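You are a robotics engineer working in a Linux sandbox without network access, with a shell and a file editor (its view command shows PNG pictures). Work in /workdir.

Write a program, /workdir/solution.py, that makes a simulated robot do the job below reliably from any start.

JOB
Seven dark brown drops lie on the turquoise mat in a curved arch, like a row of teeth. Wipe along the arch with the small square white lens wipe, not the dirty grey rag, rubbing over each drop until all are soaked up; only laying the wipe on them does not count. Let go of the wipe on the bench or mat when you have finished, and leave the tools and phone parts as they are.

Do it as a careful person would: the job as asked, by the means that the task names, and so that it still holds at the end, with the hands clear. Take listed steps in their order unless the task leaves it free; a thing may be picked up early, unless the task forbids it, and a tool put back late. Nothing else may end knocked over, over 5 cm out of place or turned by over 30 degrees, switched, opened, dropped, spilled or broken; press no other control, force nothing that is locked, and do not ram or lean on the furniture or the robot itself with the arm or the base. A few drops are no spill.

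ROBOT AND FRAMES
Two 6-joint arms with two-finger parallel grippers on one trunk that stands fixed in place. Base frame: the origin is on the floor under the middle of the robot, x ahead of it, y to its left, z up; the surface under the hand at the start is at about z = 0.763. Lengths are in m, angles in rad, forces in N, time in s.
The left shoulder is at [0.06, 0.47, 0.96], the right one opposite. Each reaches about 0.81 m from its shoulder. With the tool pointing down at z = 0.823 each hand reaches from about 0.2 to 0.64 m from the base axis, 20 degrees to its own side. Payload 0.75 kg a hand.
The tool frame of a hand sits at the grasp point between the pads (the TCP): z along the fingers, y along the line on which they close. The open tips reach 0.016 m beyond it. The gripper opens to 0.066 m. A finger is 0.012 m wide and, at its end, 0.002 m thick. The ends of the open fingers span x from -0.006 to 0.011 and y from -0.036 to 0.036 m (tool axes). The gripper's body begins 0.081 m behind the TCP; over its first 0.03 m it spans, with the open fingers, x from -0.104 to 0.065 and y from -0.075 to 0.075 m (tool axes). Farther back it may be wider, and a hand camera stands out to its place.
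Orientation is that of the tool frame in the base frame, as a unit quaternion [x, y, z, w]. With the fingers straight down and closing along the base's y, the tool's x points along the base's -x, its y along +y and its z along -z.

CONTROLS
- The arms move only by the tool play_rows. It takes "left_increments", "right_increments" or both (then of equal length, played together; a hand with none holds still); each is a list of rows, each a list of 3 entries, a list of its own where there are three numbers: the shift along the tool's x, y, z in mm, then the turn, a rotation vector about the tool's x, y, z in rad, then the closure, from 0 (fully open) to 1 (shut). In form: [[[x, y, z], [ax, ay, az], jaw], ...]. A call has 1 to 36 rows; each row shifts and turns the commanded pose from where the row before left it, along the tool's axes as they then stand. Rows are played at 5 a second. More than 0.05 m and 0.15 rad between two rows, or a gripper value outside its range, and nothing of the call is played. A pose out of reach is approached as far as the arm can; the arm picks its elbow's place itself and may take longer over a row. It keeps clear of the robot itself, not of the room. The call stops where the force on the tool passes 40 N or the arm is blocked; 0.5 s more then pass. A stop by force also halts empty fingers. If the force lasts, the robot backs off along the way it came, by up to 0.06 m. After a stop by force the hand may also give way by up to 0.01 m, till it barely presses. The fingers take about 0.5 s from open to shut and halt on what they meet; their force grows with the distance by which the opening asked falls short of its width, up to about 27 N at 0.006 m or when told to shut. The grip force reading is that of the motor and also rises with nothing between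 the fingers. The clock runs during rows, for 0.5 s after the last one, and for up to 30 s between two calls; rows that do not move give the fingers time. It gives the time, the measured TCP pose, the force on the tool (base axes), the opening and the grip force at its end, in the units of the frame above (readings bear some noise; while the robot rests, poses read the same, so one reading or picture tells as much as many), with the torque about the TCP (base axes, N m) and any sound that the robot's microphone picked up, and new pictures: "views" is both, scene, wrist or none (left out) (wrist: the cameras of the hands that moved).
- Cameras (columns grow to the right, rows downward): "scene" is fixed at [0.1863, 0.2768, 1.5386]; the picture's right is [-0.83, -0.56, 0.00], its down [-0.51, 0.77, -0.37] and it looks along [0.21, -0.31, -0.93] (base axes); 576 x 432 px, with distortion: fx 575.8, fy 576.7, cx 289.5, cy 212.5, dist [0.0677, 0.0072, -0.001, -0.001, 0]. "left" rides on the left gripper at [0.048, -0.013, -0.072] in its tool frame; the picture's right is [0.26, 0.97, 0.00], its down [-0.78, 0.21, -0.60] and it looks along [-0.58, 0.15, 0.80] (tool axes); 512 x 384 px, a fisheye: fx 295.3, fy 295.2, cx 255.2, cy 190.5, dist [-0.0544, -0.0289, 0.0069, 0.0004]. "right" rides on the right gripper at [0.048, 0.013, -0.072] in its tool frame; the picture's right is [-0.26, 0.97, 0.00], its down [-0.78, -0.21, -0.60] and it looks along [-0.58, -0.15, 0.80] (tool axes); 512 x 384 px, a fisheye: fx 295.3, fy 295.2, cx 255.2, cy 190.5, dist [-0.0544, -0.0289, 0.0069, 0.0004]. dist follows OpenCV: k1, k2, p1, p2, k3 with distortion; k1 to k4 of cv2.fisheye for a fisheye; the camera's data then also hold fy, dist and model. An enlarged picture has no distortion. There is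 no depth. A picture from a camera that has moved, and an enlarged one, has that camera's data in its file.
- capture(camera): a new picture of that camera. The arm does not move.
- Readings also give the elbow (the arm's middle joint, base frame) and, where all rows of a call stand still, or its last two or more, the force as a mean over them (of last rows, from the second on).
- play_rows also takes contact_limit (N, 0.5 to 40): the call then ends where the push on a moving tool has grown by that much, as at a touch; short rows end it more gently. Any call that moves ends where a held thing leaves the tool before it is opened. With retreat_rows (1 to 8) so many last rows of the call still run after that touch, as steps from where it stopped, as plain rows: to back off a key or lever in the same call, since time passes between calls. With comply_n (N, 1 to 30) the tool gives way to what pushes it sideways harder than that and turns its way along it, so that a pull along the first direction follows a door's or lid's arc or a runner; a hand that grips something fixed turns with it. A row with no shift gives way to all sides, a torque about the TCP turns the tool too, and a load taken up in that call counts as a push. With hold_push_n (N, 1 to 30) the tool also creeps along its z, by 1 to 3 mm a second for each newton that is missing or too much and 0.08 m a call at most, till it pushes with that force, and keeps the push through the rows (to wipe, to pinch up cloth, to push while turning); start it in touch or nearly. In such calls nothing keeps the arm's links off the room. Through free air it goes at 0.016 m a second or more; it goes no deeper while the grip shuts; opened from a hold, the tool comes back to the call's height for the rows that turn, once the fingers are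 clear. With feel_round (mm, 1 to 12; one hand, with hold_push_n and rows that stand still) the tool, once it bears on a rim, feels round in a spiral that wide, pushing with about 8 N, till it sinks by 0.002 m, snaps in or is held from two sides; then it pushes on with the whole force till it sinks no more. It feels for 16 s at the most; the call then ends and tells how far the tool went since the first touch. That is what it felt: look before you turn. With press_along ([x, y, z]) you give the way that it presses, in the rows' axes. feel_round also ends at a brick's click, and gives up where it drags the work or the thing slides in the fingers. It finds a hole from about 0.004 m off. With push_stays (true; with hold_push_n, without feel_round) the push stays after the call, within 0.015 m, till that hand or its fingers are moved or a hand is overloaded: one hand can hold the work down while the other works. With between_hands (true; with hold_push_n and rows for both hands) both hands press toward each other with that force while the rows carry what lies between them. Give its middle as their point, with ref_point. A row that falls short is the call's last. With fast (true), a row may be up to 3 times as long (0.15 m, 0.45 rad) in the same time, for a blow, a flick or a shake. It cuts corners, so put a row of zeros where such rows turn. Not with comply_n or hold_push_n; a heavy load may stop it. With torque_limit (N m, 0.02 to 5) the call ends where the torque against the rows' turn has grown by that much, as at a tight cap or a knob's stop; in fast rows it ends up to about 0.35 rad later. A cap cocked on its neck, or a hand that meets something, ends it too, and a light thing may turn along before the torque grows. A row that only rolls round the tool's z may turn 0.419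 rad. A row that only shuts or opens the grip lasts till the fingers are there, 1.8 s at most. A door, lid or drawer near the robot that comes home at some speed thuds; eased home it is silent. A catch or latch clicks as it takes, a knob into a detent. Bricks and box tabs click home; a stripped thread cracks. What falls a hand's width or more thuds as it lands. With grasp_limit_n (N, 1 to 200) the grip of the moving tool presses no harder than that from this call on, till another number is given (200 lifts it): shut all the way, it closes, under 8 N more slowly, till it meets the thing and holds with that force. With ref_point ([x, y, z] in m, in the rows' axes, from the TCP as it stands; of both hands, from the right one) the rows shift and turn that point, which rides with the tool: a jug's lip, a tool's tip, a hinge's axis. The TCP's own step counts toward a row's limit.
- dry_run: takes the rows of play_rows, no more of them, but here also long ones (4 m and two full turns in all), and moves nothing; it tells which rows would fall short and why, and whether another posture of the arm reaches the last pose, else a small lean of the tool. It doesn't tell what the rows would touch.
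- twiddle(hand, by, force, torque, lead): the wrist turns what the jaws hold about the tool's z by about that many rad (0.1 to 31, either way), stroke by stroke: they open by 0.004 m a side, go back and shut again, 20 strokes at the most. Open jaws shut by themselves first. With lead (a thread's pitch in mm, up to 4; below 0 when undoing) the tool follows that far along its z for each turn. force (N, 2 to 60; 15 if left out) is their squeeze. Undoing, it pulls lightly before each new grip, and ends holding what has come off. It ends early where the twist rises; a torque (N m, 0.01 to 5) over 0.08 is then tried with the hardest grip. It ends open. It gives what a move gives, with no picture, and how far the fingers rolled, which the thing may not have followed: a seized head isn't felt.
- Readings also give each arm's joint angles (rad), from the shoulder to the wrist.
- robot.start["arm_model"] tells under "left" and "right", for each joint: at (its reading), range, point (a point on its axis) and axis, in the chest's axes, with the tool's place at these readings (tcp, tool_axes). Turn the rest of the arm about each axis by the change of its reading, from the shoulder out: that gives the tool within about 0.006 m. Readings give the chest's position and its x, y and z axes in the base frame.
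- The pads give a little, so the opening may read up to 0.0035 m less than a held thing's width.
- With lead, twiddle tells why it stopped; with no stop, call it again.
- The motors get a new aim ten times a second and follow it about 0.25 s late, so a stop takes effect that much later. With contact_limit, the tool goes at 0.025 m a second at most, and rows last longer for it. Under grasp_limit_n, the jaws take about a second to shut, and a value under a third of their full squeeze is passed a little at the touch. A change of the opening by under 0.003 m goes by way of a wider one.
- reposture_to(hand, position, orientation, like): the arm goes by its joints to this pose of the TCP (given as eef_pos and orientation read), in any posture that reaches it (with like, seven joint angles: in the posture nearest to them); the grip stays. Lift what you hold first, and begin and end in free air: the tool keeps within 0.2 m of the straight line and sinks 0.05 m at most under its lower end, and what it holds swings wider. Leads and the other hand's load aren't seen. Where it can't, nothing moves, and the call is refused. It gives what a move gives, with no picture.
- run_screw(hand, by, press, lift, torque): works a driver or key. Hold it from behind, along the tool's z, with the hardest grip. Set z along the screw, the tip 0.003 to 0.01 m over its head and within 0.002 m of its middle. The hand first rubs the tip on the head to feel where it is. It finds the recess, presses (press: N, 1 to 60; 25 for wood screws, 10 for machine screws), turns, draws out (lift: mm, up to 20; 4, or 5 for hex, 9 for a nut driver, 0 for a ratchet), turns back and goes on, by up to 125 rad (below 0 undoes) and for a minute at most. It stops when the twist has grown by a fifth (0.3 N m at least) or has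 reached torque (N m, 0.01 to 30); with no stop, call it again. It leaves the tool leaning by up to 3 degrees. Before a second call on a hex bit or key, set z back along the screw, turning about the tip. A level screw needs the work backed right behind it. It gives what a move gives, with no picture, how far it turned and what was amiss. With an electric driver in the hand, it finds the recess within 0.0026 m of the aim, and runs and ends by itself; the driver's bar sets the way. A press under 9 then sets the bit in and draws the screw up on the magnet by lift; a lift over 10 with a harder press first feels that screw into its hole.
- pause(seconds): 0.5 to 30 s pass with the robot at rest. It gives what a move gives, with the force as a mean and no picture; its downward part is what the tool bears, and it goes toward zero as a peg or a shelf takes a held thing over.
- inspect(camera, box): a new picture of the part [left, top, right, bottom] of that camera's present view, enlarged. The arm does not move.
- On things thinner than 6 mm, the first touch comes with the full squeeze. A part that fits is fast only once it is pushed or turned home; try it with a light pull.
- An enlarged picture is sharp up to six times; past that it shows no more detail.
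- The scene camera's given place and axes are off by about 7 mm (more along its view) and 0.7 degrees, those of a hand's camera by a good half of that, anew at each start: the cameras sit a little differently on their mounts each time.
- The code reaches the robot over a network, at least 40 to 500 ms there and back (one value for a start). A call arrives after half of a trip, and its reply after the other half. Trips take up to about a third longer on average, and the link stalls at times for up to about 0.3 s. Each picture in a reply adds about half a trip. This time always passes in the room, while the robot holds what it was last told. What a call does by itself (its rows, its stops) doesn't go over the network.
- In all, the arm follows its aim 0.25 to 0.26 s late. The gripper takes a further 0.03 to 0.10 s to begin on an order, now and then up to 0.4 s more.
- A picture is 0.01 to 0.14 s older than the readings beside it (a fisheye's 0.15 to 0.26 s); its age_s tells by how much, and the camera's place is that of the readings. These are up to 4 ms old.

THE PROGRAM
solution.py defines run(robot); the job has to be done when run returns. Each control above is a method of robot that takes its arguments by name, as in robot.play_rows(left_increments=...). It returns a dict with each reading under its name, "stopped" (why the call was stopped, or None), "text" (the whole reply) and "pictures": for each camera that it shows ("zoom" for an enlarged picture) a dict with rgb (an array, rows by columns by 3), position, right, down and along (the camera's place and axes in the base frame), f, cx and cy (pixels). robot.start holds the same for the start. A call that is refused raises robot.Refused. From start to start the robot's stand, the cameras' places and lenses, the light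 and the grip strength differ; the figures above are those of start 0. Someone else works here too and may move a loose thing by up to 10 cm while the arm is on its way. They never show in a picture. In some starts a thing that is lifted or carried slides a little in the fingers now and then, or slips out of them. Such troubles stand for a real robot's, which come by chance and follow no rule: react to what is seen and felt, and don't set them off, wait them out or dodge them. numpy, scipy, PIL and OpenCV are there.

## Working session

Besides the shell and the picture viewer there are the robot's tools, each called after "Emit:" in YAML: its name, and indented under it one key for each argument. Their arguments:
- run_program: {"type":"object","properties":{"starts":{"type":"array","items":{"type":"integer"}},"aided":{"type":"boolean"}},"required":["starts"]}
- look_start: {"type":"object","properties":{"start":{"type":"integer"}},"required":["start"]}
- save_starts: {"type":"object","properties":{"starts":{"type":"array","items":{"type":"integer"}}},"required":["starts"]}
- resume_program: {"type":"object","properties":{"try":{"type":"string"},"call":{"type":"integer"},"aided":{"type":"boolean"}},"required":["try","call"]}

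Start 0 reads:
time: 0.0
left_eef_pos: [0.3795, 0.2966, 0.9448]
left_orientation: [0.001, 1.0, 0.003, -0.005]
left_force: [0.2, -0.2, -1.1]
left_torque: [0.0, -0.05, -0.02]
left_opening: 0.0657
left_grasp_force: 0.1
left_joint angles: [0.497, 0.091, 0.0, 1.852, 0.0, 1.211, 0.496]
left_elbow: [0.1348, 0.4309, 1.2532]
right_eef_pos: [0.3476, -0.0659, 1.003]
right_orientation: [-0.001, 1.0, -0.006, -0.003]
right_force: [-0.4, -1.1, -0.5]
right_torque: [-0.02, 0.01, 0.02]
right_opening: 0.066
right_grasp_force: 0.0
right_joint angles: [0.953, 0.511, 0.0, 1.025, 0.0, 1.618, 0.949]
right_elbow: [0.1754, -0.3084, 1.1934]
chest position: [0.0, 0.0001, 0.9599]
chest axes: [[1.0, -0.0002, 0.0], [0.0002, 1.0, 0.0], [0.0, 0.0, 1.0]]
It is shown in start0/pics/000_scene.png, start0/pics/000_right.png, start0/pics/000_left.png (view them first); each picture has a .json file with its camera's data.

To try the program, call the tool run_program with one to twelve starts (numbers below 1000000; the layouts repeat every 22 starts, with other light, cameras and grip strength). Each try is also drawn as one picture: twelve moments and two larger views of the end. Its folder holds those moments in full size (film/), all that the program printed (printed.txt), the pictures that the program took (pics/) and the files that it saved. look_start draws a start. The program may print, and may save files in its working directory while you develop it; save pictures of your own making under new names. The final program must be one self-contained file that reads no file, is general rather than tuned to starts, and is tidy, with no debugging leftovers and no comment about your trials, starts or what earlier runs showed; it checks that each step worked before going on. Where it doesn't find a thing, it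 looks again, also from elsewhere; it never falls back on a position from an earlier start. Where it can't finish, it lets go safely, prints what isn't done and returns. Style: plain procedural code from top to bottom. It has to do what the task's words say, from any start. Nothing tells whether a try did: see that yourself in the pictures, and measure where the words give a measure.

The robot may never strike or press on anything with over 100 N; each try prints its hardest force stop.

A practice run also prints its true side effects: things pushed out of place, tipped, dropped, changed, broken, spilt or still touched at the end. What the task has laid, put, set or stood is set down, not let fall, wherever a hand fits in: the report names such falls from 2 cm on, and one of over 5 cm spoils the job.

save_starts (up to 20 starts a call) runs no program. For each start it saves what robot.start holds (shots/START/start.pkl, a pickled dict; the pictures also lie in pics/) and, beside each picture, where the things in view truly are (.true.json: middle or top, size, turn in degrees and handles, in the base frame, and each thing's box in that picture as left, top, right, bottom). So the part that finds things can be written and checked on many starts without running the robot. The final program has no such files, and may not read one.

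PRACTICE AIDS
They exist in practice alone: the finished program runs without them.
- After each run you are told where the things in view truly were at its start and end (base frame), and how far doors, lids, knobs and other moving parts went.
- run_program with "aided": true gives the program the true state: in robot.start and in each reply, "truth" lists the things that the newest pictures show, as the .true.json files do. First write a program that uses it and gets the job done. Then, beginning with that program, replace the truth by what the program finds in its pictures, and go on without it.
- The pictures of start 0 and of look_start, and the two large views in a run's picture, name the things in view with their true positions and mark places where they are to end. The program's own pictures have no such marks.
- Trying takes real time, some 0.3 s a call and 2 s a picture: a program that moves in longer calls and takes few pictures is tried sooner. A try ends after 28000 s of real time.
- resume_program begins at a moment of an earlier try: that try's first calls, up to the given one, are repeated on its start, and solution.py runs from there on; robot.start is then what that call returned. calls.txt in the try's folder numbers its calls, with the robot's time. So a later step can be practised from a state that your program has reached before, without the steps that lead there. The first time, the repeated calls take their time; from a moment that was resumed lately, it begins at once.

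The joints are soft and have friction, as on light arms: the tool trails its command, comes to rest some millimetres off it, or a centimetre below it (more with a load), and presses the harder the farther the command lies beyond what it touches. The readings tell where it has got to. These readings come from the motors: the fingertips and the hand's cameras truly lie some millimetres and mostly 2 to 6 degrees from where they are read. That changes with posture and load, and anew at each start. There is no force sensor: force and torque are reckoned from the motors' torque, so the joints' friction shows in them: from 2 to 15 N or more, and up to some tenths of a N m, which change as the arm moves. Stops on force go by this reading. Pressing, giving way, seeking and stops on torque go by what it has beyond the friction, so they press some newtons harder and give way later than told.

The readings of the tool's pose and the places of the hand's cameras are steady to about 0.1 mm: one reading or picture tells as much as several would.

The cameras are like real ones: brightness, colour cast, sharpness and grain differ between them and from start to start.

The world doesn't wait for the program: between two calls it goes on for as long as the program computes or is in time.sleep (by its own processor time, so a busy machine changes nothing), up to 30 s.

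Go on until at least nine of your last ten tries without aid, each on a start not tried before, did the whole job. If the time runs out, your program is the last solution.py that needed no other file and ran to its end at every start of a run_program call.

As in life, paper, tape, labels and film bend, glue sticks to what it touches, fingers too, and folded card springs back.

```bash
cd /workdir; ls -laR . | head -50; cat start0/pics/*.json; nproc; python3 --version
```

```text
.:
total 16
drwxr-xr-x  4 agent agent 4096 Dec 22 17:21 .
drwxr-xr-x 22 root  root  4096 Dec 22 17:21 ..
drwxr-xr-x  2 agent agent 4096 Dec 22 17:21 pics
drwxr-xr-x  3 agent agent 4096 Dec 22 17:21 start0

./pics:
total 8
drwxr-xr-x 2 agent agent 4096 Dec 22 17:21 .
drwxr-xr-x 4 agent agent 4096 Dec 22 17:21 ..

./start0:
total 12
drwxr-xr-x 3 agent agent 4096 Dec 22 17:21 .
drwxr-xr-x 4 agent agent 4096 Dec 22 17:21 ..
drwxr-xr-x 2 agent agent 4096 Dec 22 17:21 pics

./start0/pics:
total 944
drwxr-xr-x 2 agent agent   4096 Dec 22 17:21 .
drwxr-xr-x 3 agent agent   4096 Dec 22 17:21 ..
-rw-r--r-- 1 agent agent    271 Jan  1  1970 000_left.json
-rw-r--r-- 1 agent agent 285624 Jan  1  1970 000_left.png
-rw-r--r-- 1 agent agent    274 Jan  1  1970 000_right.json
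-rw-r--r-- 1 agent agent 289443 Jan  1  1970 000_right.png
-rw-r--r-- 1 agent agent    275 Jan  1  1970 000_scene.json
-rw-r--r-- 1 agent agent 365962 Jan  1  1970 000_scene.png
{"position": [0.3323, 0.2847, 1.0177], "right": [-0.2547, 0.967, 0.0074], "down": [0.7824, 0.2017, 0.5892], "along": [0.5683, 0.1559, -0.808], "f": 295.3, "cx": 255.2, "cy": 190.5, "fy": 295.2, "dist": [-0.0544, -0.0289, 0.0069, 0.0004], "model": "fisheye", "age_s": 0.2}{"position": [0.301, -0.0534, 1.0751], "right": [0.2531, 0.9674, -0.0137], "down": [0.781, -0.196, 0.593], "along": [0.5709, -0.1608, -0.8051], "f": 295.3, "cx": 255.2, "cy": 190.5, "fy": 295.2, "dist": [-0.0544, -0.0289, 0.0069, 0.0004], "model": "fisheye", "age_s": 0.206}{"position": [0.1863, 0.2768, 1.5386], "right": [-0.8319, -0.555, 0.0], "down": [-0.5146, 0.7713, -0.3746], "along": [0.2079, -0.3116, -0.9272], "f": 575.8, "cx": 289.5, "cy": 212.5, "fy": 576.7, "dist": [0.0677, 0.0072, -0.001, -0.001, 0], "model": "radial", "age_s": 0.089}2
Python 3.13.15
```

View /workdir/start0/pics/000_scene.png

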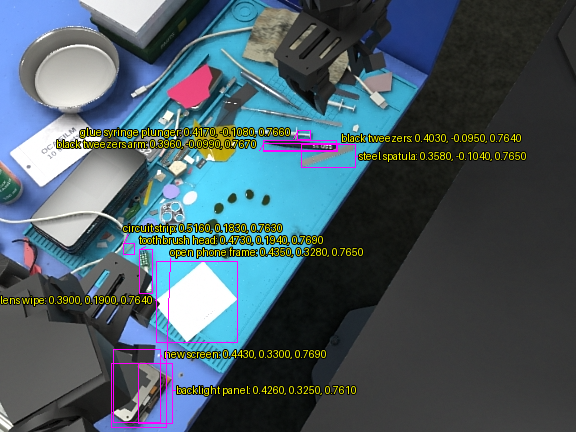

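View /workdir/start0/pics/000_right.png

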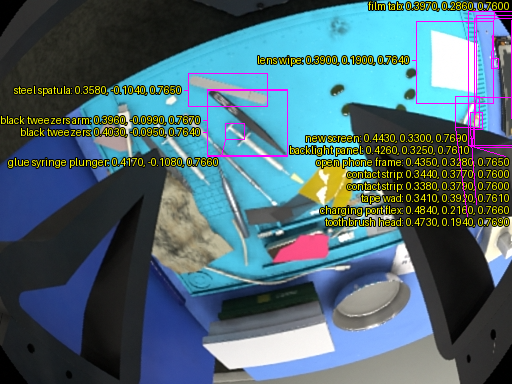

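View /workdir/start0/pics/000_left.png

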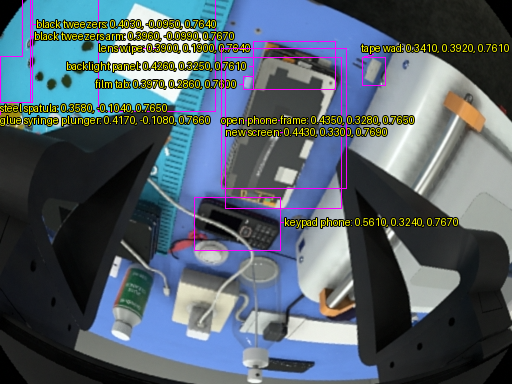

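Emit:
save_starts:
  starts: [0,1,2,3,4,5,6,7,8,9,10,11,12,13,14,15,16,17,18,19]

```text
shots/0: start.pkl, pics/000_scene.true.json, pics/000_right.true.json, pics/000_left.true.json
shots/1: start.pkl, pics/000_scene.true.json, pics/000_right.true.json, pics/000_left.true.json
shots/2: start.pkl, pics/000_scene.true.json, pics/000_right.true.json, pics/000_left.true.json
shots/3: start.pkl, pics/000_scene.true.json, pics/000_right.true.json, pics/000_left.true.json
shots/4: start.pkl, pics/000_scene.true.json, pics/000_right.true.json, pics/000_left.true.json
shots/5: start.pkl, pics/000_scene.true.json, pics/000_right.true.json, pics/000_left.true.json
shots/6: start.pkl, pics/000_scene.true.json, pics/000_right.true.json, pics/000_left.true.json
shots/7: start.pkl, pics/000_scene.true.json, pics/000_right.true.json, pics/000_left.true.json
shots/8: start.pkl, pics/000_scene.true.json, pics/000_right.true.json, pics/000_left.true.json
shots/9: start.pkl, pics/000_scene.true.json, pics/000_right.true.json, pics/000_left.true.json
shots/10: start.pkl, pics/000_scene.true.json, pics/000_right.true.json, pics/000_left.true.json
shots/11: start.pkl, pics/000_scene.true.json, pics/000_right.true.json, pics/000_left.true.json
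shots/12: start.pkl, pics/000_scene.true.json, pics/000_right.true.json, pics/000_left.true.json
shots/13: start.pkl, pics/000_scene.true.json, pics/000_right.true.json, pics/000_left.true.json
shots/14: start.pkl, pics/000_scene.true.json, pics/000_right.true.json, pics/000_left.true.json
shots/15: start.pkl, pics/000_scene.true.json, pics/000_right.true.json, pics/000_left.true.json
shots/16: start.pkl, pics/000_scene.true.json, pics/000_right.true.json, pics/000_left.true.json
shots/17: start.pkl, pics/000_scene.true.json, pics/000_right.true.json, pics/000_left.true.json
shots/18: start.pkl, pics/000_scene.true.json, pics/000_right.true.json, pics/000_left.true.json
shots/19: start.pkl, pics/000_scene.true.json, pics/000_right.true.json, pics/000_left.true.json
```

Emit:
save_starts:
  starts: [20,21,22,23,24,25,26,27,28,29,30,31,32,33,34,35,36,37,38,39]

```text
shots/20: start.pkl, pics/000_scene.true.json, pics/000_right.true.json, pics/000_left.true.json
shots/21: start.pkl, pics/000_scene.true.json, pics/000_right.true.json, pics/000_left.true.json
shots/22: start.pkl, pics/000_scene.true.json, pics/000_right.true.json, pics/000_left.true.json
shots/23: start.pkl, pics/000_scene.true.json, pics/000_right.true.json, pics/000_left.true.json
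shots/24: start.pkl, pics/000_scene.true.json, pics/000_right.true.json, pics/000_left.true.json
shots/25: start.pkl, pics/000_scene.true.json, pics/000_right.true.json, pics/000_left.true.json
shots/26: start.pkl, pics/000_scene.true.json, pics/000_right.true.json, pics/000_left.true.json
shots/27: start.pkl, pics/000_scene.true.json, pics/000_right.true.json, pics/000_left.true.json
shots/28: start.pkl, pics/000_scene.true.json, pics/000_right.true.json, pics/000_left.true.json
shots/29: start.pkl, pics/000_scene.true.json, pics/000_right.true.json, pics/000_left.true.json
shots/30: start.pkl, pics/000_scene.true.json, pics/000_right.true.json, pics/000_left.true.json
shots/31: start.pkl, pics/000_scene.true.json, pics/000_right.true.json, pics/000_left.true.json
shots/32: start.pkl, pics/000_scene.true.json, pics/000_right.true.json, pics/000_left.true.json
shots/33: start.pkl, pics/000_scene.true.json, pics/000_right.true.json, pics/000_left.true.json
shots/34: start.pkl, pics/000_scene.true.json, pics/000_right.true.json, pics/000_left.true.json
shots/35: start.pkl, pics/000_scene.true.json, pics/000_right.true.json, pics/000_left.true.json
shots/36: start.pkl, pics/000_scene.true.json, pics/000_right.true.json, pics/000_left.true.json
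shots/37: start.pkl, pics/000_scene.true.json, pics/000_right.true.json, pics/000_left.true.json
shots/38: start.pkl, pics/000_scene.true.json, pics/000_right.true.json, pics/000_left.true.json
shots/39: start.pkl, pics/000_scene.true.json, pics/000_right.true.json, pics/000_left.true.json
```

```bash
cd /workdir; ls shots/0 shots/0/pics; cat shots/0/pics/000_scene.true.json; echo; python3 -c "
import pickle
d=pickle.load(open('shots/0/start.pkl','rb'))
for k,v in d.items():
    if k=='pictures':
        for c,p in v.items(): print(c,{a:(b if a!='rgb' else b.shape) for a,b in p.items()})
    else: print(k,repr(v))
"
python3 -c "
from PIL import Image
for j in range(4):
    im=Image.new('RGB',(576*3,432*2))
    for i in range(6):
        im.paste(Image.open(f'shots/{j*6+i}/pics/000_scene.png'),(576*(i%3),432*(i//3)))
    im.save(f'/tmp/m{j}.png')
"
```

```text
shots/0:
pics
start.pkl

shots/0/pics:
000_left.json
000_left.png
000_left.true.json
000_right.json
000_right.png
000_right.true.json
000_scene.json
000_scene.png
000_scene.true.json
{"time_s": 0.0, "things": [{"name": "lens wipe", "centre": [0.39, 0.19, 0.764], "corners": [[0.436, 0.224, 0.766], [0.365, 0.242, 0.767], [0.343, 0.156, 0.763], [0.415, 0.139, 0.764]], "top_z": 0.767, "own_corners": [[0.365, 0.242, 0.767], [0.343, 0.156, 0.763], [0.415, 0.139, 0.764], [0.436, 0.224, 0.766]], "lies_open": 1.0, "box": [156, 261, 237, 342]}, {"name": "film tab", "centre": [0.397, 0.286, 0.76], "size": [0.007, 0.012, 0.001], "yaw": -90.0, "tilt": 0, "foot_top_z": [0.76, 0.761]}, {"name": "new screen", "centre": [0.443, 0.33, 0.769], "size": [0.156, 0.07, 0.002], "yaw": -178.0, "tilt": 180, "foot_top_z": [0.768, 0.77], "box": [113, 349, 160, 422]}, {"name": "backlight panel", "centre": [0.426, 0.325, 0.761], "size": [0.15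, 0.064, 0.002], "yaw": -177.0, "tilt": 0, "foot_top_z": [0.76, 0.762], "box": [138, 363, 172, 423]}, {"name": "open phone frame", "centre": [0.435, 0.328, 0.765], "size": [0.158, 0.072, 0.007], "yaw": 179.0, "tilt": 0, "foot_top_z": [0.762, 0.768], "box": [111, 363, 166, 427]}, {"name": "contact strip", "centre": [0.344, 0.377, 0.76], "size": [0.011, 0.003, 0.001], "yaw": -90.0, "tilt": 0, "foot_top_z": [0.76, 0.761]}, {"name": "contact strip", "centre": [0.338, 0.379, 0.76], "size": [0.011, 0.003, 0.001], "yaw": -90.0, "tilt": 0, "foot_top_z": [0.76, 0.761]}, {"name": "tape wad", "centre": [0.341, 0.392, 0.761], "size": [0.011, 0.023, 0.002], "yaw": -90.0, "tilt": 0, "foot_top_z": [0.76, 0.762]}, {"name": "charging port flex", "centre": [0.484, 0.216, 0.766], "size": [0.012, 0.031, 0.003], "yaw": -118.0, "tilt": 9, "foot_top_z": [0.762, 0.769]}, {"name": "toothbrush head", "centre": [0.473, 0.194, 0.769], "size": [0.063, 0.014, 0.013], "yaw": -43.0, "tilt": 0, "foot_top_z": [0.763, 0.776], "box": [139, 249, 152, 293]}, {"name": "steel spatula", "centre": [0.358, -0.104, 0.765], "size": [0.088, 0.011, 0.001], "yaw": 54.0, "tilt": 13, "foot_top_z": [0.763, 0.766], "box": [301, 144, 355, 167]}, {"name": "black tweezers arm", "centre": [0.396, -0.099, 0.767], "moves": "turns", "axis": [0.49, -0.87, 0.0], "pivot": [0.357, -0.121, 0.765], "now": 3.0, "shut_open": [3.0, 0.0], "box": [263, 140, 336, 150]}, {"name": "black tweezers", "centre": [0.403, -0.095, 0.764], "size": [0.115, 0.01, 0.002], "yaw": 29.0, "tilt": 0, "foot_top_z": [0.763, 0.765], "box": [263, 143, 337, 151]}, {"name": "glue syringe plunger", "centre": [0.417, -0.108, 0.766], "handles": [[0.399, -0.118, 0.767]], "moves": "slides", "axis": [0.87, 0.5, -0.01], "now": 0.0, "shut_open": [0.0, 0.019], "box": [297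, 130, 310, 139]}, {"name": "circuit strip", "centre": [0.516, 0.183, 0.763], "size": [0.02, 0.007, 0.001], "yaw": -90.0, "tilt": 0, "foot_top_z": [0.763, 0.764], "box": [123, 243, 134, 254]}, {"name": "keypad phone", "centre": [0.561, 0.324, 0.767], "size": [0.1, 0.046, 0.014], "yaw": -94.0, "tilt": 0, "foot_top_z": [0.76, 0.773]}]}
stopped None
text 'time: 0.0\nleft_eef_pos: [0.3795, 0.2966, 0.9448]\nleft_orientation: [0.001, 1.0, 0.003, -0.005]\nleft_force: [0.2, -0.2, -1.1]\nleft_torque: [0.0, -0.05, -0.02]\nleft_opening: 0.0657\nleft_grasp_force: 0.1\nleft_joint angles: [0.497, 0.091, 0.0, 1.852, 0.0, 1.211, 0.496]\nleft_elbow: [0.1348, 0.4309, 1.2532]\nright_eef_pos: [0.3476, -0.0659, 1.003]\nright_orientation: [-0.001, 1.0, -0.006, -0.003]\nright_force: [-0.4, -1.1, -0.5]\nright_torque: [-0.02, 0.01, 0.02]\nright_opening: 0.066\nright_grasp_force: 0.0\nright_joint angles: [0.953, 0.511, 0.0, 1.025, 0.0, 1.618, 0.949]\nright_elbow: [0.1754, -0.3084, 1.1934]\nchest position: [0.0, 0.0001, 0.9599]\nchest axes: [[1.0, -0.0002, 0.0], [0.0002, 1.0, 0.0], [0.0, 0.0, 1.0]]'
time 0.0
left_eef_pos [0.3795, 0.2966, 0.9448]
left_orientation [0.001, 1.0, 0.003, -0.005]
left_force [0.2, -0.2, -1.1]
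left_torque [0.0, -0.05, -0.02]
left_opening 0.0657
left_grasp_force 0.1
left_joint angles [0.497, 0.091, 0.0, 1.852, 0.0, 1.211, 0.496]
left_elbow [0.1348, 0.4309, 1.2532]
right_eef_pos [0.3476, -0.0659, 1.003]
right_orientation [-0.001, 1.0, -0.006, -0.003]
right_force [-0.4, -1.1, -0.5]
right_torque [-0.02, 0.01, 0.02]
right_opening 0.066
right_grasp_force 0.0
right_joint angles [0.953, 0.511, 0.0, 1.025, 0.0, 1.618, 0.949]
right_elbow [0.1754, -0.3084, 1.1934]
chest position [0.0, 0.0001, 0.9599]
chest axes [[1.0, -0.0002, 0.0], [0.0002, 1.0, 0.0], [0.0, 0.0, 1.0]]
scene {'position': array([0.1863, 0.2768, 1.5386]), 'right': array([-0.8319, -0.555 ,  0.    ]), 'down': array([-0.5146,  0.7713, -0.3746]), 'along': array([ 0.2079, -0.3116, -0.9272]), 'f': 575.8, 'cx': 289.5, 'cy': 212.5, 'fy': 576.7, 'dist': array([ 0.0677,  0.0072, -0.001 , -0.001 ,  0.    ]), 'model': 'radial', 'age_s': 0.089, 'rgb': (432, 576, 3)}
right {'position': array([ 0.301 , -0.0534,  1.0751]), 'right': array([ 0.2531,  0.9674, -0.0137]), 'down': array([ 0.781, -0.196,  0.593]), 'along': array([ 0.5709, -0.1608, -0.8051]), 'f': 295.3, 'cx': 255.2, 'cy': 190.5, 'fy': 295.2, 'dist': array([-0.0544, -0.0289,  0.0069,  0.0004]), 'model': 'fisheye', 'age_s': 0.206, 'rgb': (384, 512, 3)}
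left {'position': array([0.3323, 0.2847, 1.0177]), 'right': array([-0.2547,  0.967 ,  0.0074]), 'down': array([0.7824, 0.2017, 0.5892]), 'along': array([ 0.5683,  0.1559, -0.808 ]), 'f': 295.3, 'cx': 255.2, 'cy': 190.5, 'fy': 295.2, 'dist': array([-0.0544, -0.0289,  0.0069,  0.0004]), 'model': 'fisheye', 'age_s': 0.2, 'rgb': (384, 512, 3)}
arm_model {'left': {'at': [0.49707, 0.09041, 0.0, 1.85127, 0.00052, 1.21196, 0.49515], 'range': [[-3.05433, 3.05433], [-1.81514, 1.22173], [0.0, 0.0], [0.03491, 3.10669], [-3.05433, 3.05433], [-1.8326, 2.19911], [-3.05433, 3.05433]], 'point': [[0.06, 0.47, -0.048], [0.06, 0.47, 0.0], [0.06, 0.47, 0.0], [0.1359, 0.4288, 0.2934], [0.2998, 0.3399, 0.2209], [0.3817, 0.2955, 0.1846], [0.3806, 0.296, 0.0799]], 'axis': [[0.0, 0.0, -1.0], [0.4768, 0.879, 0.0], [0.0, 0.0, 0.0], [0.4768, 0.879, 0.0], [-0.8192, 0.4444, 0.3625], [0.4767, 0.8791, -0.0004], [0.0108, -0.0053, 0.9999]], 'slides': [False, False, False, False, False, False, False], 'tcp': [0.3796, 0.2966, -0.0151], 'tool_axes': [[-1.0, 0.0009, 0.01], [0.001, 1.0, 0.0053], [-0.01, 0.0053, -0.9999]]}, 'right': {'at': [0.95243, 0.51173, 0.0, 1.02486, -0.00052, 1.61862, 0.94876], 'range': [[-3.05433, 3.05433], [-1.81514, 1.22173], [0.0, 0.0], [0.03491, 3.10669], [-3.05433, 3.05433], [-1.8326, 2.19911], [-3.05433, 3.05433]], 'point': [[0.06, -0.47, -0.0481], [0.06, -0.47, 0.0], [0.06, -0.47, 0.0], [0.1753, -0.308, 0.2324], [0.2912, -0.1451, 0.2392], [0.3491, -0.0637, 0.2427], [0.3483, -0.0649, 0.1379]], 'axis': [[0.0, 0.0, 1.0], [-0.8148, 0.5797, 0.0], [0.0, 0.0, 0.0], [-0.8148, 0.5797, 0.0], [0.5794, 0.8143, 0.0342], [-0.8148, 0.5797, -0.0004], [-0.0076, -0.0114, -0.9999]], 'slides': [False, False, False, False, False, False, False], 'tcp': [0.3477, -0.066, 0.0429], 'tool_axes': [[-1.0, -0.0028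, 0.0068], [-0.0028, 0.9999, -0.0114], [-0.0068, -0.0114, -0.9999]]}}
```

View /tmp/m0.png

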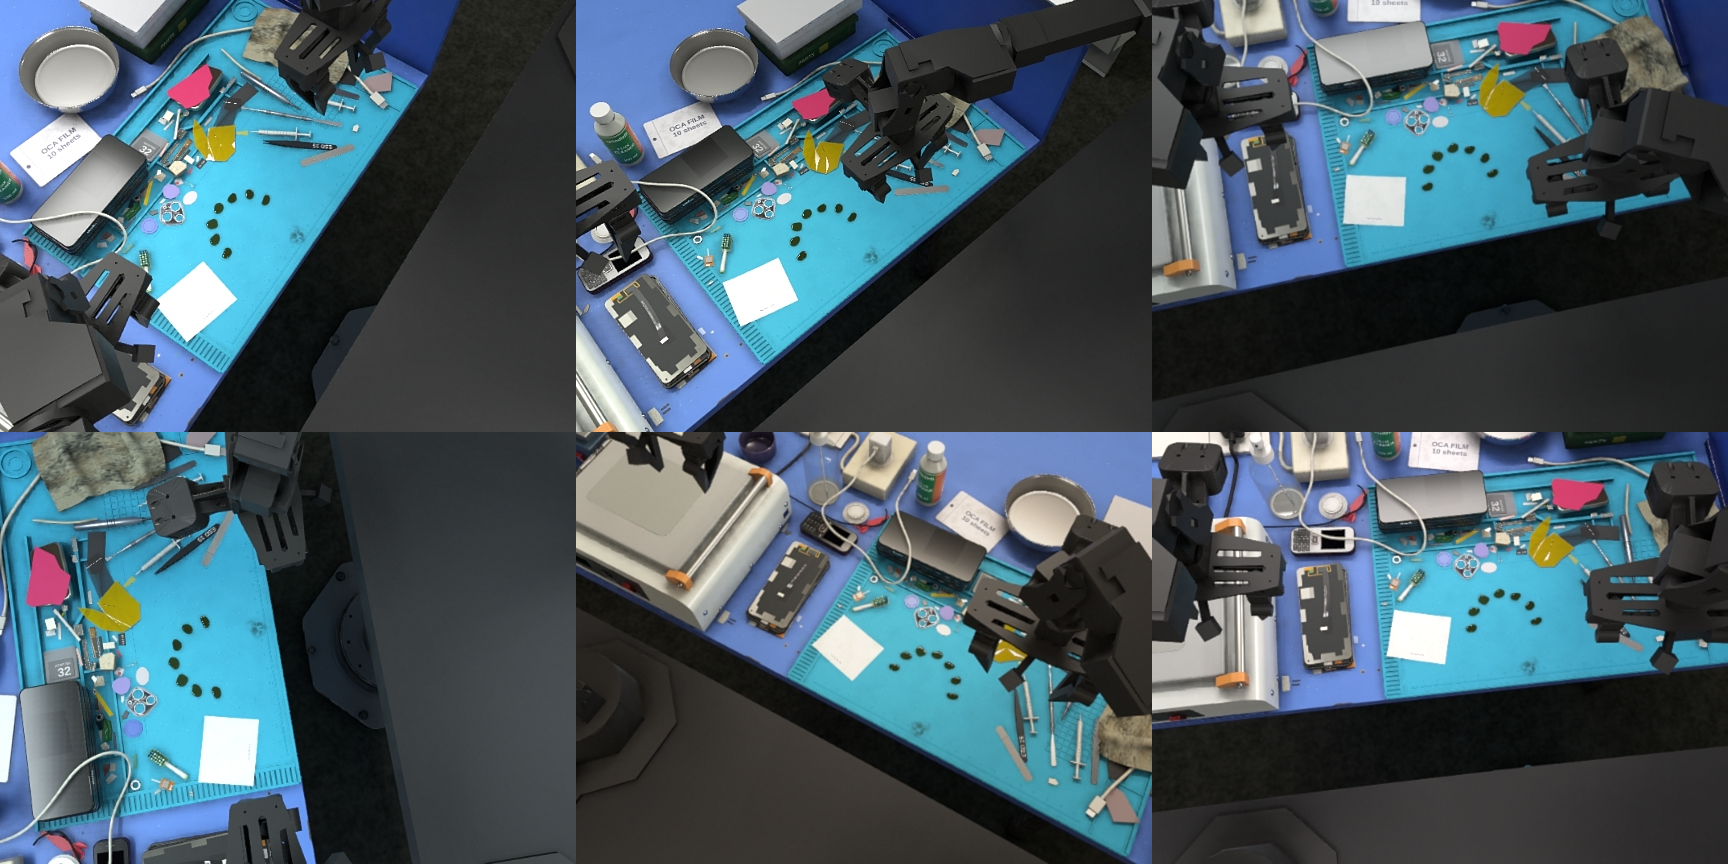

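```bash
cd /workdir; mkdir -p dev; cat > dev/cam.py <<'E'
import numpy as np, cv2, pickle, json
def project(pic,P):
    P=np.asarray(P,float); d=P-pic['position']
    x=d@pic['right']; y=d@pic['down']; z=d@pic['along']
    k=pic.get('dist'); fy=pic.get('fy',pic['f'])
    if pic.get('model')=='fisheye':
        r=np.hypot(x,y); th=np.arctan2(r,z)
        td=th*(1+k[0]*th**2+k[1]*th**4+k[2]*th**6+k[3]*th**8)
        s=td/np.maximum(r,1e-9); u=x*s; v=y*s
        bad=th>1.2
    else:
        u=x/z; v=y/z; bad=z<=0
        if k is not None:
            r2=u*u+v*v; g=1+k[0]*r2+k[1]*r2**2+k[4]*r2**3
            u,v=u*g+2*k[2]*u*v+k[3]*(r2+2*u*u), v*g+k[2]*(r2+2*v*v)+2*k[3]*u*v
    out=np.stack([pic['cx']+pic['f']*u,pic['cy']+fy*v],-1)
    out[bad]=-1e4
    return out
def top(pic,x0=0.27,x1=0.60,y0=-0.2,y1=0.35,res=0.001,z=0.763):
    xs=np.arange(x1,x0,-res); ys=np.arange(y1,y0,-res)
    X,Y=np.meshgrid(xs,ys,indexing='ij')
    uv=project(pic,np.stack([X,Y,np.full_like(X,z)],-1)).astype(np.float32)
    return cv2.remap(pic['rgb'],uv[...,0],uv[...,1],cv2.INTER_CUBIC)
def load(s): return pickle.load(open(f'/workdir/shots/{s}/start.pkl','rb'))
def loadpic(path):
    from PIL import Image
    p=json.load(open(path.replace('.png','.json')))
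    p={k:(np.array(v) if isinstance(v,list) else v) for k,v in p.items()}
    p['rgb']=np.array(Image.open(path).convert('RGB')); return p
E
cd dev; python3 -c "
from cam import *
from PIL import Image
for j in range(2):
    ims=[top(load(s)['pictures']['scene'],0.25,0.6,-0.17,0.33) for s in range(j*12,j*12+12)]
    for i,a in enumerate(ims): cv2.putText(a,str(j*12+i),(5,20),0,0.7,(255,0,0),2)
    Image.fromarray(np.vstack([np.hstack(ims[r*3:r*3+3]) for r in range(4)])).save(f'/tmp/t{j}.png')
for s in range(40):
    d=load(s); t=json.load(open(f'../shots/{s}/pics/000_scene.true.json'))
    w=[x for x in t['things'] if x['name']=='lens wipe']
    print(s,d['left_eef_pos'],d['right_eef_pos'],d['pictures']['scene']['position'],d['pictures']['scene']['f'],w[0]['centre'] if w else None,w[0]['top_z'] if w else None, [c[2] for c in w[0]['corners']] if w else None)
names=set()
for s in range(40):
  for c in ['scene','left','right']:
    names|={x['name'] for x in json.load(open(f'../shots/{s}/pics/000_{c}.true.json'))['things']}
print(names)
"
```

```text
0 [0.3795, 0.2966, 0.9448] [0.3476, -0.0659, 1.003] [0.1863 0.2768 1.5386] 575.8 [0.39, 0.19, 0.764] 0.767 [0.766, 0.767, 0.763, 0.764]
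1 [0.3661, 0.3753, 1.0241] [0.2879, 0.0255, 0.9154] [0.0271 0.309  1.5642] 575.8 [0.34, 0.24, 0.764] 0.767 [0.766, 0.767, 0.763, 0.764]
2 [0.4128, 0.3566, 1.0122] [0.2901, 0.0023, 0.992] [0.1759 0.1989 1.583 ] 575.8 [0.39, 0.24, 0.764] 0.767 [0.766, 0.767, 0.763, 0.764]
3 [0.3325, 0.2954, 1.0007] [0.2824, -0.0616, 0.9168] [0.3135 0.1604 1.5612] 575.8 [0.39, 0.19, 0.764] 0.767 [0.766, 0.767, 0.763, 0.764]
4 [0.3422, 0.4661, 1.0382] [0.2899, 0.0001, 1.0427] [0.0232 0.0496 1.5842] 572.0 [0.34, 0.24, 0.764] 0.767 [0.766, 0.767, 0.763, 0.764]
5 [0.3637, 0.4343, 1.0216] [0.2893, 0.0089, 1.0449] [0.1356 0.2296 1.5967] 575.8 [0.39, 0.24, 0.764] 0.767 [0.766, 0.767, 0.763, 0.764]
6 [0.4153, 0.414, 1.0357] [0.3506, -0.0431, 0.9622] [0.2055 0.2078 1.6395] 575.8 [0.39, 0.19, 0.764] 0.767 [0.766, 0.767, 0.763, 0.764]
7 [0.3803, 0.4474, 0.9556] [0.2897, -0.0014, 0.9164] [-0.0017  0.1695  1.5764] 575.8 [0.34, 0.24, 0.764] 0.767 [0.766, 0.767, 0.763, 0.764]
8 [0.3715, 0.4563, 1.0469] [0.2895, 0.0085, 1.0452] [0.0873 0.3165 1.5953] 555.4 [0.39, 0.24, 0.764] 0.767 [0.766, 0.767, 0.763, 0.764]
9 [0.4417, 0.3394, 1.0094] [0.3502, -0.051, 0.9842] [0.1283 0.0546 1.5879] 575.8 [0.39, 0.19, 0.764] 0.767 [0.766, 0.767, 0.763, 0.764]
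10 [0.3461, 0.4627, 0.9894] [0.2868, 0.0358, 0.9553] [0.3145 0.3742 1.6091] 575.8 [0.34, 0.24, 0.764] 0.767 [0.766, 0.767, 0.763, 0.764]
11 [0.391, 0.4259, 0.9601] [0.2897, -0.0, 0.9512] [0.1227 0.2204 1.5895] 575.8 [0.39, 0.24, 0.764] 0.767 [0.766, 0.767, 0.763, 0.764]
12 [0.3571, 0.3424, 0.9425] [0.2877, -0.0327, 0.917] [0.0752 0.1485 1.5497] 575.8 [0.39, 0.19, 0.764] 0.767 [0.766, 0.767, 0.763, 0.764]
13 [0.3456, 0.4767, 1.0331] [0.354, -0.0039, 0.992] [-0.0284  0.1458  1.5879] 575.8 [0.34, 0.24, 0.764] 0.767 [0.766, 0.767, 0.763, 0.764]
14 [0.4236, 0.4114, 1.0021] [0.3529, -0.0293, 0.9668] [0.0753 0.2005 1.5916] 575.8 [0.39, 0.24, 0.764] 0.767 [0.766, 0.767, 0.763, 0.764]
15 [0.3063, 0.3997, 0.9543] [0.2854, 0.0396, 0.9413] [0.0291 0.321  1.559 ] 575.8 [0.34, 0.24, 0.764] 0.767 [0.766, 0.767, 0.763, 0.764]
16 [0.4243, 0.4008, 1.0022] [0.3521, -0.0302, 0.9548] [0.1515 0.0934 1.6029] 575.8 [0.39, 0.24, 0.764] 0.767 [0.766, 0.767, 0.763, 0.764]
17 [0.4016, 0.3763, 1.0408] [0.3542, -0.0065, 0.9891] [0.2096 0.2658 1.5984] 575.8 [0.39, 0.24, 0.764] 0.767 [0.766, 0.767, 0.763, 0.764]
18 [0.3443, 0.395, 0.9837] [0.2893, -0.0193, 1.0468] [0.4148 0.1546 1.5884] 575.8 [0.39, 0.24, 0.764] 0.767 [0.766, 0.767, 0.763, 0.764]
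19 [0.3531, 0.4095, 0.9829] [0.2883, 0.0159, 0.9152] [0.0353 0.1865 1.5532] 575.8 [0.39, 0.24, 0.764] 0.767 [0.766, 0.767, 0.763, 0.764]
20 [0.353, 0.3233, 0.9981] [0.2871, 0.028, 0.9151] [0.2009 0.0414 1.5505] 575.8 [0.39, 0.24, 0.764] 0.767 [0.766, 0.767, 0.763, 0.764]
21 [0.3813, 0.4343, 0.9642] [0.2893, -0.0187, 0.9502] [0.3049 0.0925 1.5996] 575.8 [0.39, 0.24, 0.764] 0.767 [0.766, 0.767, 0.763, 0.764]
22 [0.4095, 0.4125, 1.0252] [0.2878, -0.0362, 1.0366] [0.248  0.1222 1.6319] 521.9 [0.39, 0.19, 0.764] 0.767 [0.766, 0.767, 0.763, 0.764]
23 [0.3434, 0.3389, 0.9691] [0.2869, 0.0287, 0.9526] [0.039  0.1595 1.546 ] 575.8 [0.34, 0.24, 0.764] 0.767 [0.766, 0.767, 0.763, 0.764]
24 [0.3088, 0.3972, 1.0166] [0.29, 0.0054, 1.0402] [0.0593 0.1188 1.5531] 575.8 [0.39, 0.24, 0.764] 0.767 [0.766, 0.767, 0.763, 0.764]
25 [0.4035, 0.3179, 1.0204] [0.2879, -0.0283, 0.9367] [0.2611 0.0041 1.5777] 494.0 [0.39, 0.19, 0.764] 0.767 [0.766, 0.767, 0.763, 0.764]
26 [0.3165, 0.3551, 1.0453] [0.3537, -0.0062, 0.978] [0.1452 0.2511 1.578 ] 575.8 [0.34, 0.24, 0.764] 0.767 [0.766, 0.767, 0.763, 0.764]
27 [0.3152, 0.401, 1.0448] [0.2886, -0.0082, 0.9401] [0.1354 0.2982 1.5745] 575.8 [0.39, 0.24, 0.764] 0.767 [0.766, 0.767, 0.763, 0.764]
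28 [0.4018, 0.3033, 0.9574] [0.3536, -0.0116, 0.9972] [0.1194 0.3032 1.5296] 575.8 [0.39, 0.19, 0.764] 0.767 [0.766, 0.767, 0.763, 0.764]
29 [0.366, 0.4471, 0.9525] [0.2881, 0.0123, 0.9162] [0.091  0.1668 1.6037] 575.8 [0.34, 0.24, 0.764] 0.767 [0.766, 0.767, 0.763, 0.764]
30 [0.3775, 0.4377, 0.9438] [0.2898, 0.0089, 1.0333] [0.5057 0.3967 1.5579] 575.8 [0.39, 0.24, 0.764] 0.767 [0.766, 0.767, 0.763, 0.764]
31 [0.3709, 0.3583, 0.9623] [0.2891, -0.0171, 1.0463] [0.0115 0.1558 1.5378] 575.8 [0.39, 0.19, 0.764] 0.767 [0.766, 0.767, 0.763, 0.764]
32 [0.375, 0.3617, 0.9975] [0.2894, 0.0101, 1.0439] [0.178  0.2277 1.5901] 575.8 [0.34, 0.24, 0.764] 0.767 [0.766, 0.767, 0.763, 0.764]
33 [0.3846, 0.3842, 1.0214] [0.2884, 0.0142, 0.9155] [0.1528 0.0515 1.5659] 545.4 [0.39, 0.24, 0.764] 0.767 [0.766, 0.767, 0.763, 0.764]
34 [0.3562, 0.2816, 1.0107] [0.2854, -0.0524, 1.0114] [0.3446 0.1459 1.5591] 575.8 [0.39, 0.19, 0.764] 0.767 [0.766, 0.767, 0.763, 0.764]
35 [0.3448, 0.3816, 1.0275] [0.2896, -0.0095, 0.948] [0.1317 0.2625 1.5913] 575.8 [0.34, 0.24, 0.764] 0.767 [0.766, 0.767, 0.763, 0.764]
36 [0.3845, 0.4261, 0.9962] [0.2884, 0.0112, 0.9158] [0.3277 0.312  1.6039] 575.8 [0.39, 0.24, 0.764] 0.767 [0.766, 0.767, 0.763, 0.764]
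37 [0.3996, 0.439, 1.0286] [0.289, -0.0015, 0.9737] [0.0847 0.0637 1.6091] 497.0 [0.34, 0.24, 0.764] 0.767 [0.766, 0.767, 0.763, 0.764]
38 [0.4195, 0.3709, 0.9869] [0.2884, 0.0168, 0.9157] [0.0831 0.1736 1.5576] 575.8 [0.39, 0.24, 0.764] 0.767 [0.766, 0.767, 0.763, 0.764]
39 [0.4281, 0.3875, 0.9454] [0.3525, -0.0321, 0.9809] [0.1709 0.1142 1.5899] 575.8 [0.39, 0.24, 0.764] 0.767 [0.766, 0.767, 0.763, 0.764]
{'glue crumb', 'tape wad', 'contact strip', 'circuit strip', 'three key', 'crumpled tape', 'data plug', 'steel spatula', 'toothbrush head', 'okay key', 'memory card', 'spray pump', 'polariser film', 'lens ring', 'glue syringe plunger', 'six key', 'laminator start button', 'hash key', 'new screen', 'foil scrap', 'film tab', 'laminator power switch', 'thermal pad', 'charging port flex', 'open phone frame', 'flux syringe plunger', 'graphite sheet', 'two key', 'backlight panel', 'abrasive pad', 'steel tweezers arm', 'keypad phone', 'vacuum laminator', 'precision screwdriver', 'plastic disc', 'frame clip', 'glue syringe', 'tape scrap', 'charging cable', 'lens wipe', 'black tweezers arm', 'nine key', 'steel spudger', 'steel tweezers', 'black tweezers', 'laminator lid', 'flux syringe', 'plastic spacer'}
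```

View /tmp/t0.png

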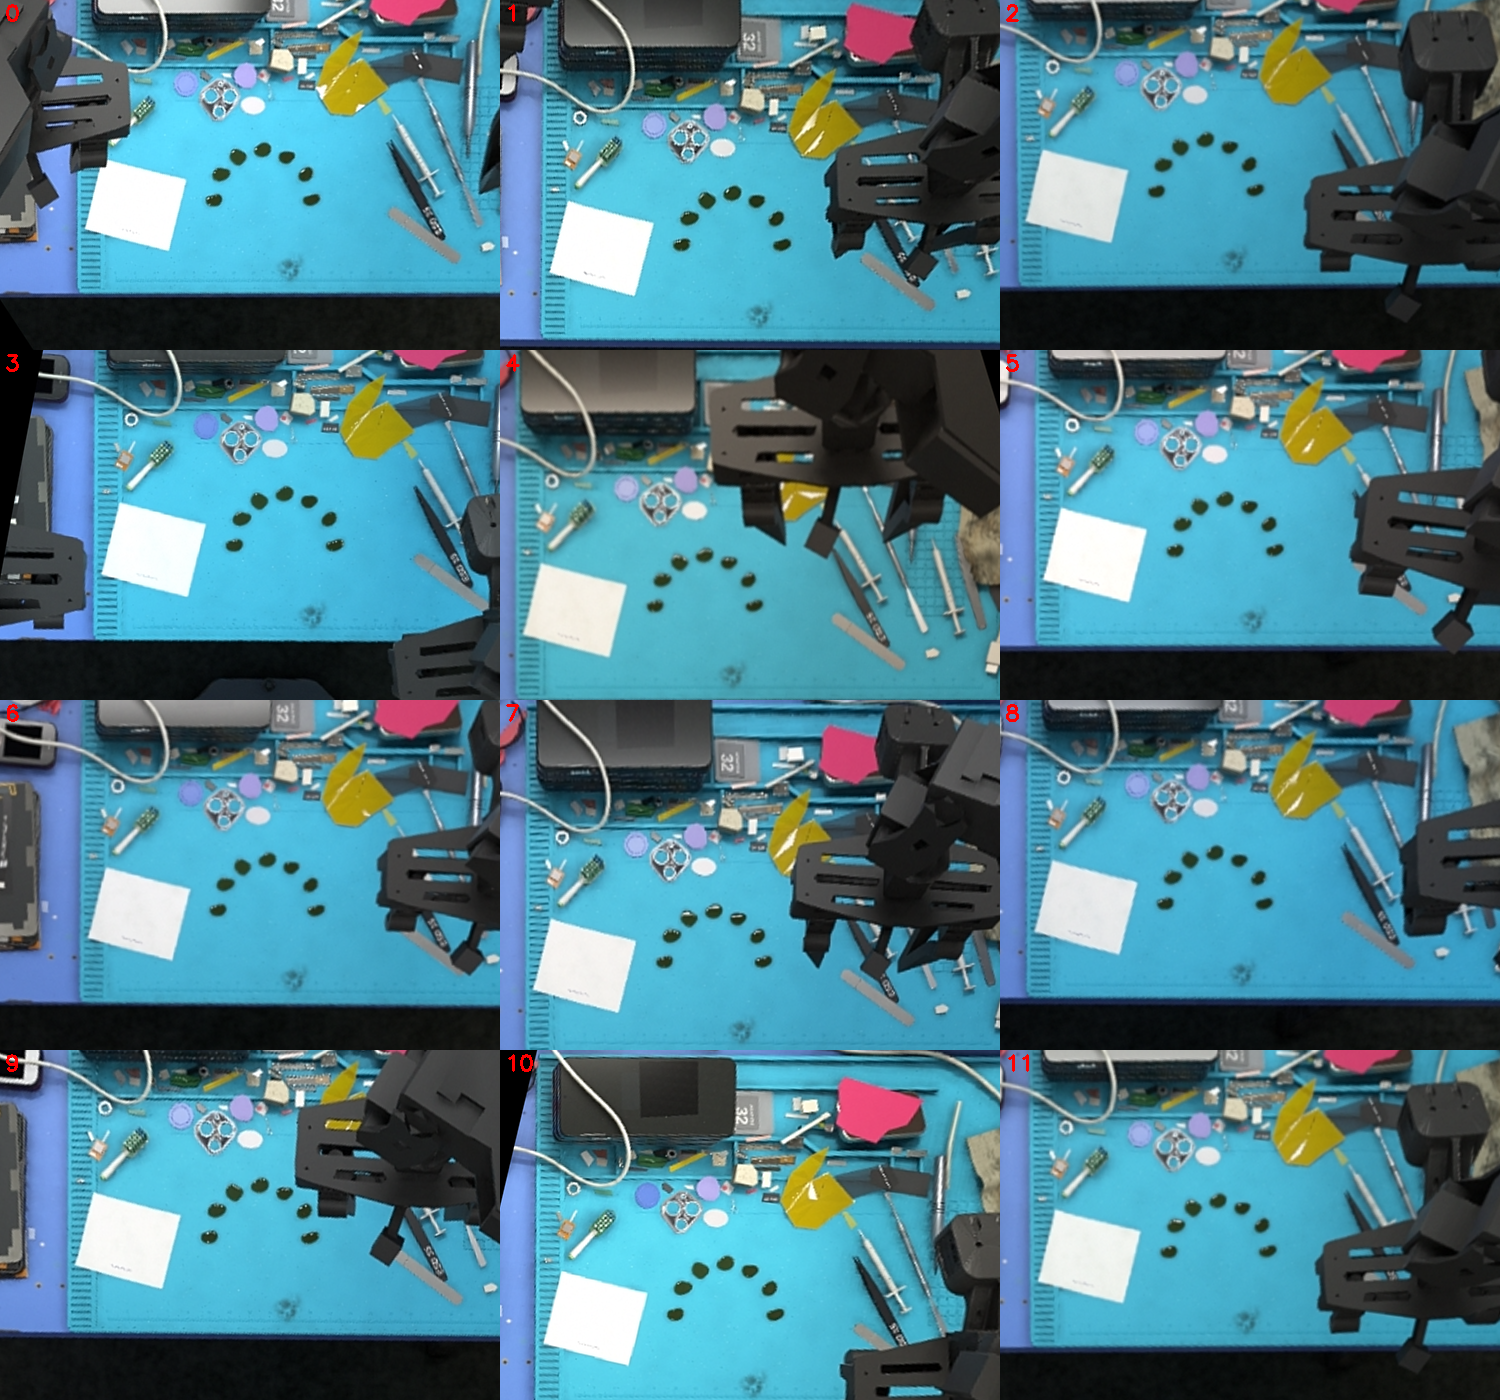

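View /tmp/t1.png

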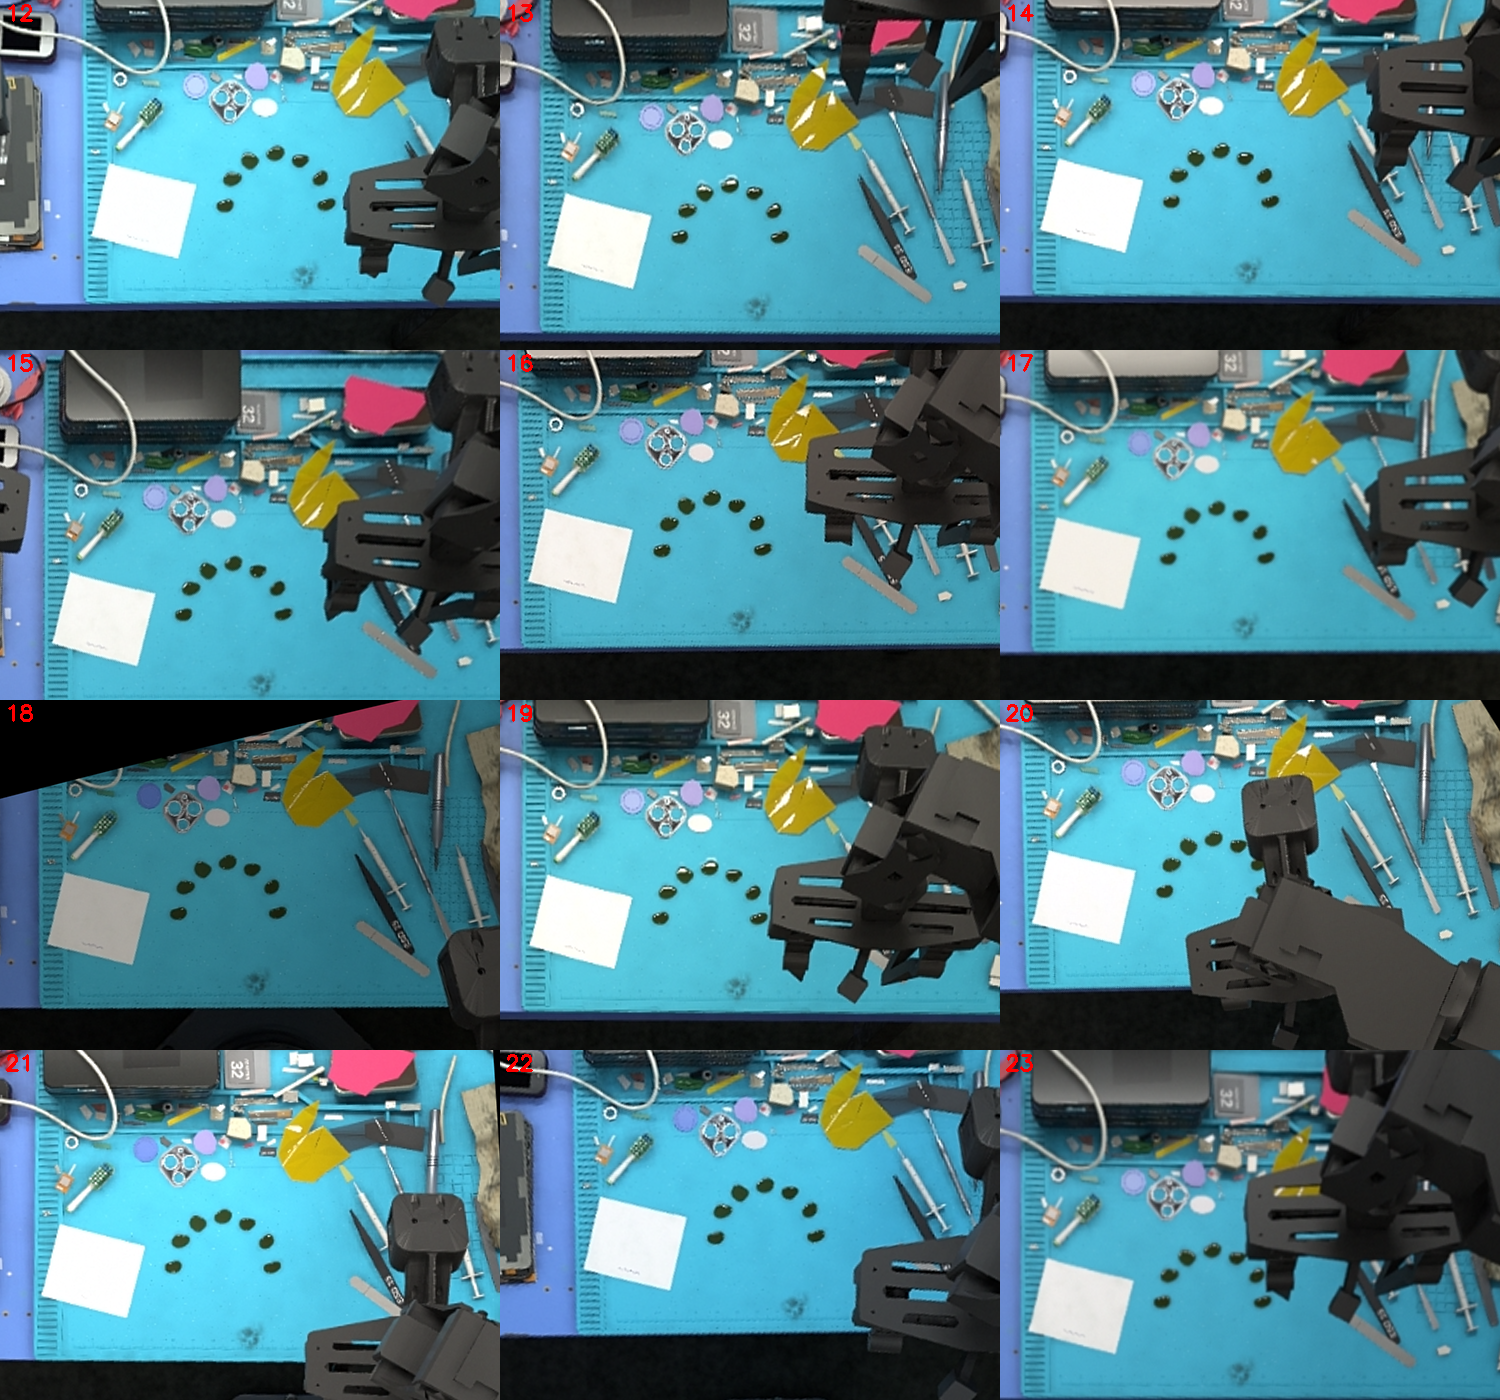

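```bash
cd /workdir; cat > dev/base.py <<'E'
import numpy as np, cv2, pickle
from scipy.spatial.transform import Rotation as Rot
np.set_printoptions(precision=4,suppress=True,linewidth=200)
def down(yaw):
    return Rot.from_euler('z',yaw).as_matrix()@np.diag([-1.,1,-1])
def pose(r,h): return np.array(r[h+'_eef_pos']),Rot.from_quat(r[h+'_orientation']).as_matrix()
def rows_to(p,R,p1,R1,jaw,step=0.03,astep=0.12):
    rv=Rot.from_matrix(R.T@R1).as_rotvec()
    n=int(max(1,np.ceil(np.linalg.norm(p1-p)/step),np.ceil(np.linalg.norm(rv)/astep)))
    rows=[];Rc=R
    for i in range(n):
        rows.append([(Rc.T@(p1-p)/n*1000).tolist(),(rv/n).tolist(),jaw]); Rc=Rc@Rot.from_rotvec(rv/n).as_matrix()
    return rows
def still(n,jaw): return [[[0,0,0],[0,0,0],jaw]]*n
def show(tag,r,h='left'):
    p,R=pose(r,h)
    print(tag,'t',r['time'],'p',p,'z',R[:,2],'F',r[h+'_force'],'T',r[h+'_torque'],'open',r[h+'_opening'],'g',r[h+'_grasp_force'],'stop',r['stopped'])
    for x in r.get('truth',[]) or []:
        if isinstance(x,dict) and x.get('name')=='lens wipe': print('   ',x)
E
cat > dev/e1.py <<'E'
def run(robot):
    r=robot.start
    print(type(r['truth']), str(r['truth'])[:600])
    p,R=pose(r,'right')
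    r=robot.play_rows(right_increments=rows_to(p,R,np.array([0.33,-0.2,1.0]),down(0),0),views='none'); show('R',r,'right')
    p,R=pose(r,'left')
    g=np.array([0.39,0.19,0.88]); Rg=down(np.radians(-14))
    r=robot.play_rows(left_increments=rows_to(p,R,g,Rg,0),views='both'); show('over',r); print(r['text'])
    r=robot.play_rows(left_increments=still(3,0),views='none'); show('still',r)
    r=robot.play_rows(left_increments=still(3,0),views='none'); show('still',r)
    r=robot.play_rows(left_increments=[[[0,0,25],[0,0,0],0.3]]*3,views='both'); show('down75',r)
    r=robot.play_rows(left_increments=[[[0,0,3],[0,0,0],0.3]]*14,contact_limit=4,views='both'); show('touch',r); print(r['text'])
    r=robot.play_rows(left_increments=still(8,0.3),hold_push_n=5,views='both'); show('push',r); print(r['text'])
    r=robot.play_rows(left_increments=[[[0,0,0],[0,0,0],j] for j in np.linspace(0.35,1,10).tolist()]+still(3,1),hold_push_n=5,views='both'); show('pinch',r); print(r['text'])
    r=robot.play_rows(left_increments=[[[0,0,-10],[0,0,0],1]]*6,views='both'); show('lift',r); print(r['text'])
    robot.inspect(camera='scene',box=[130,220,270,350])
E
cat dev/base.py dev/e1.py > solution.py
```

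```text
(no output)
```

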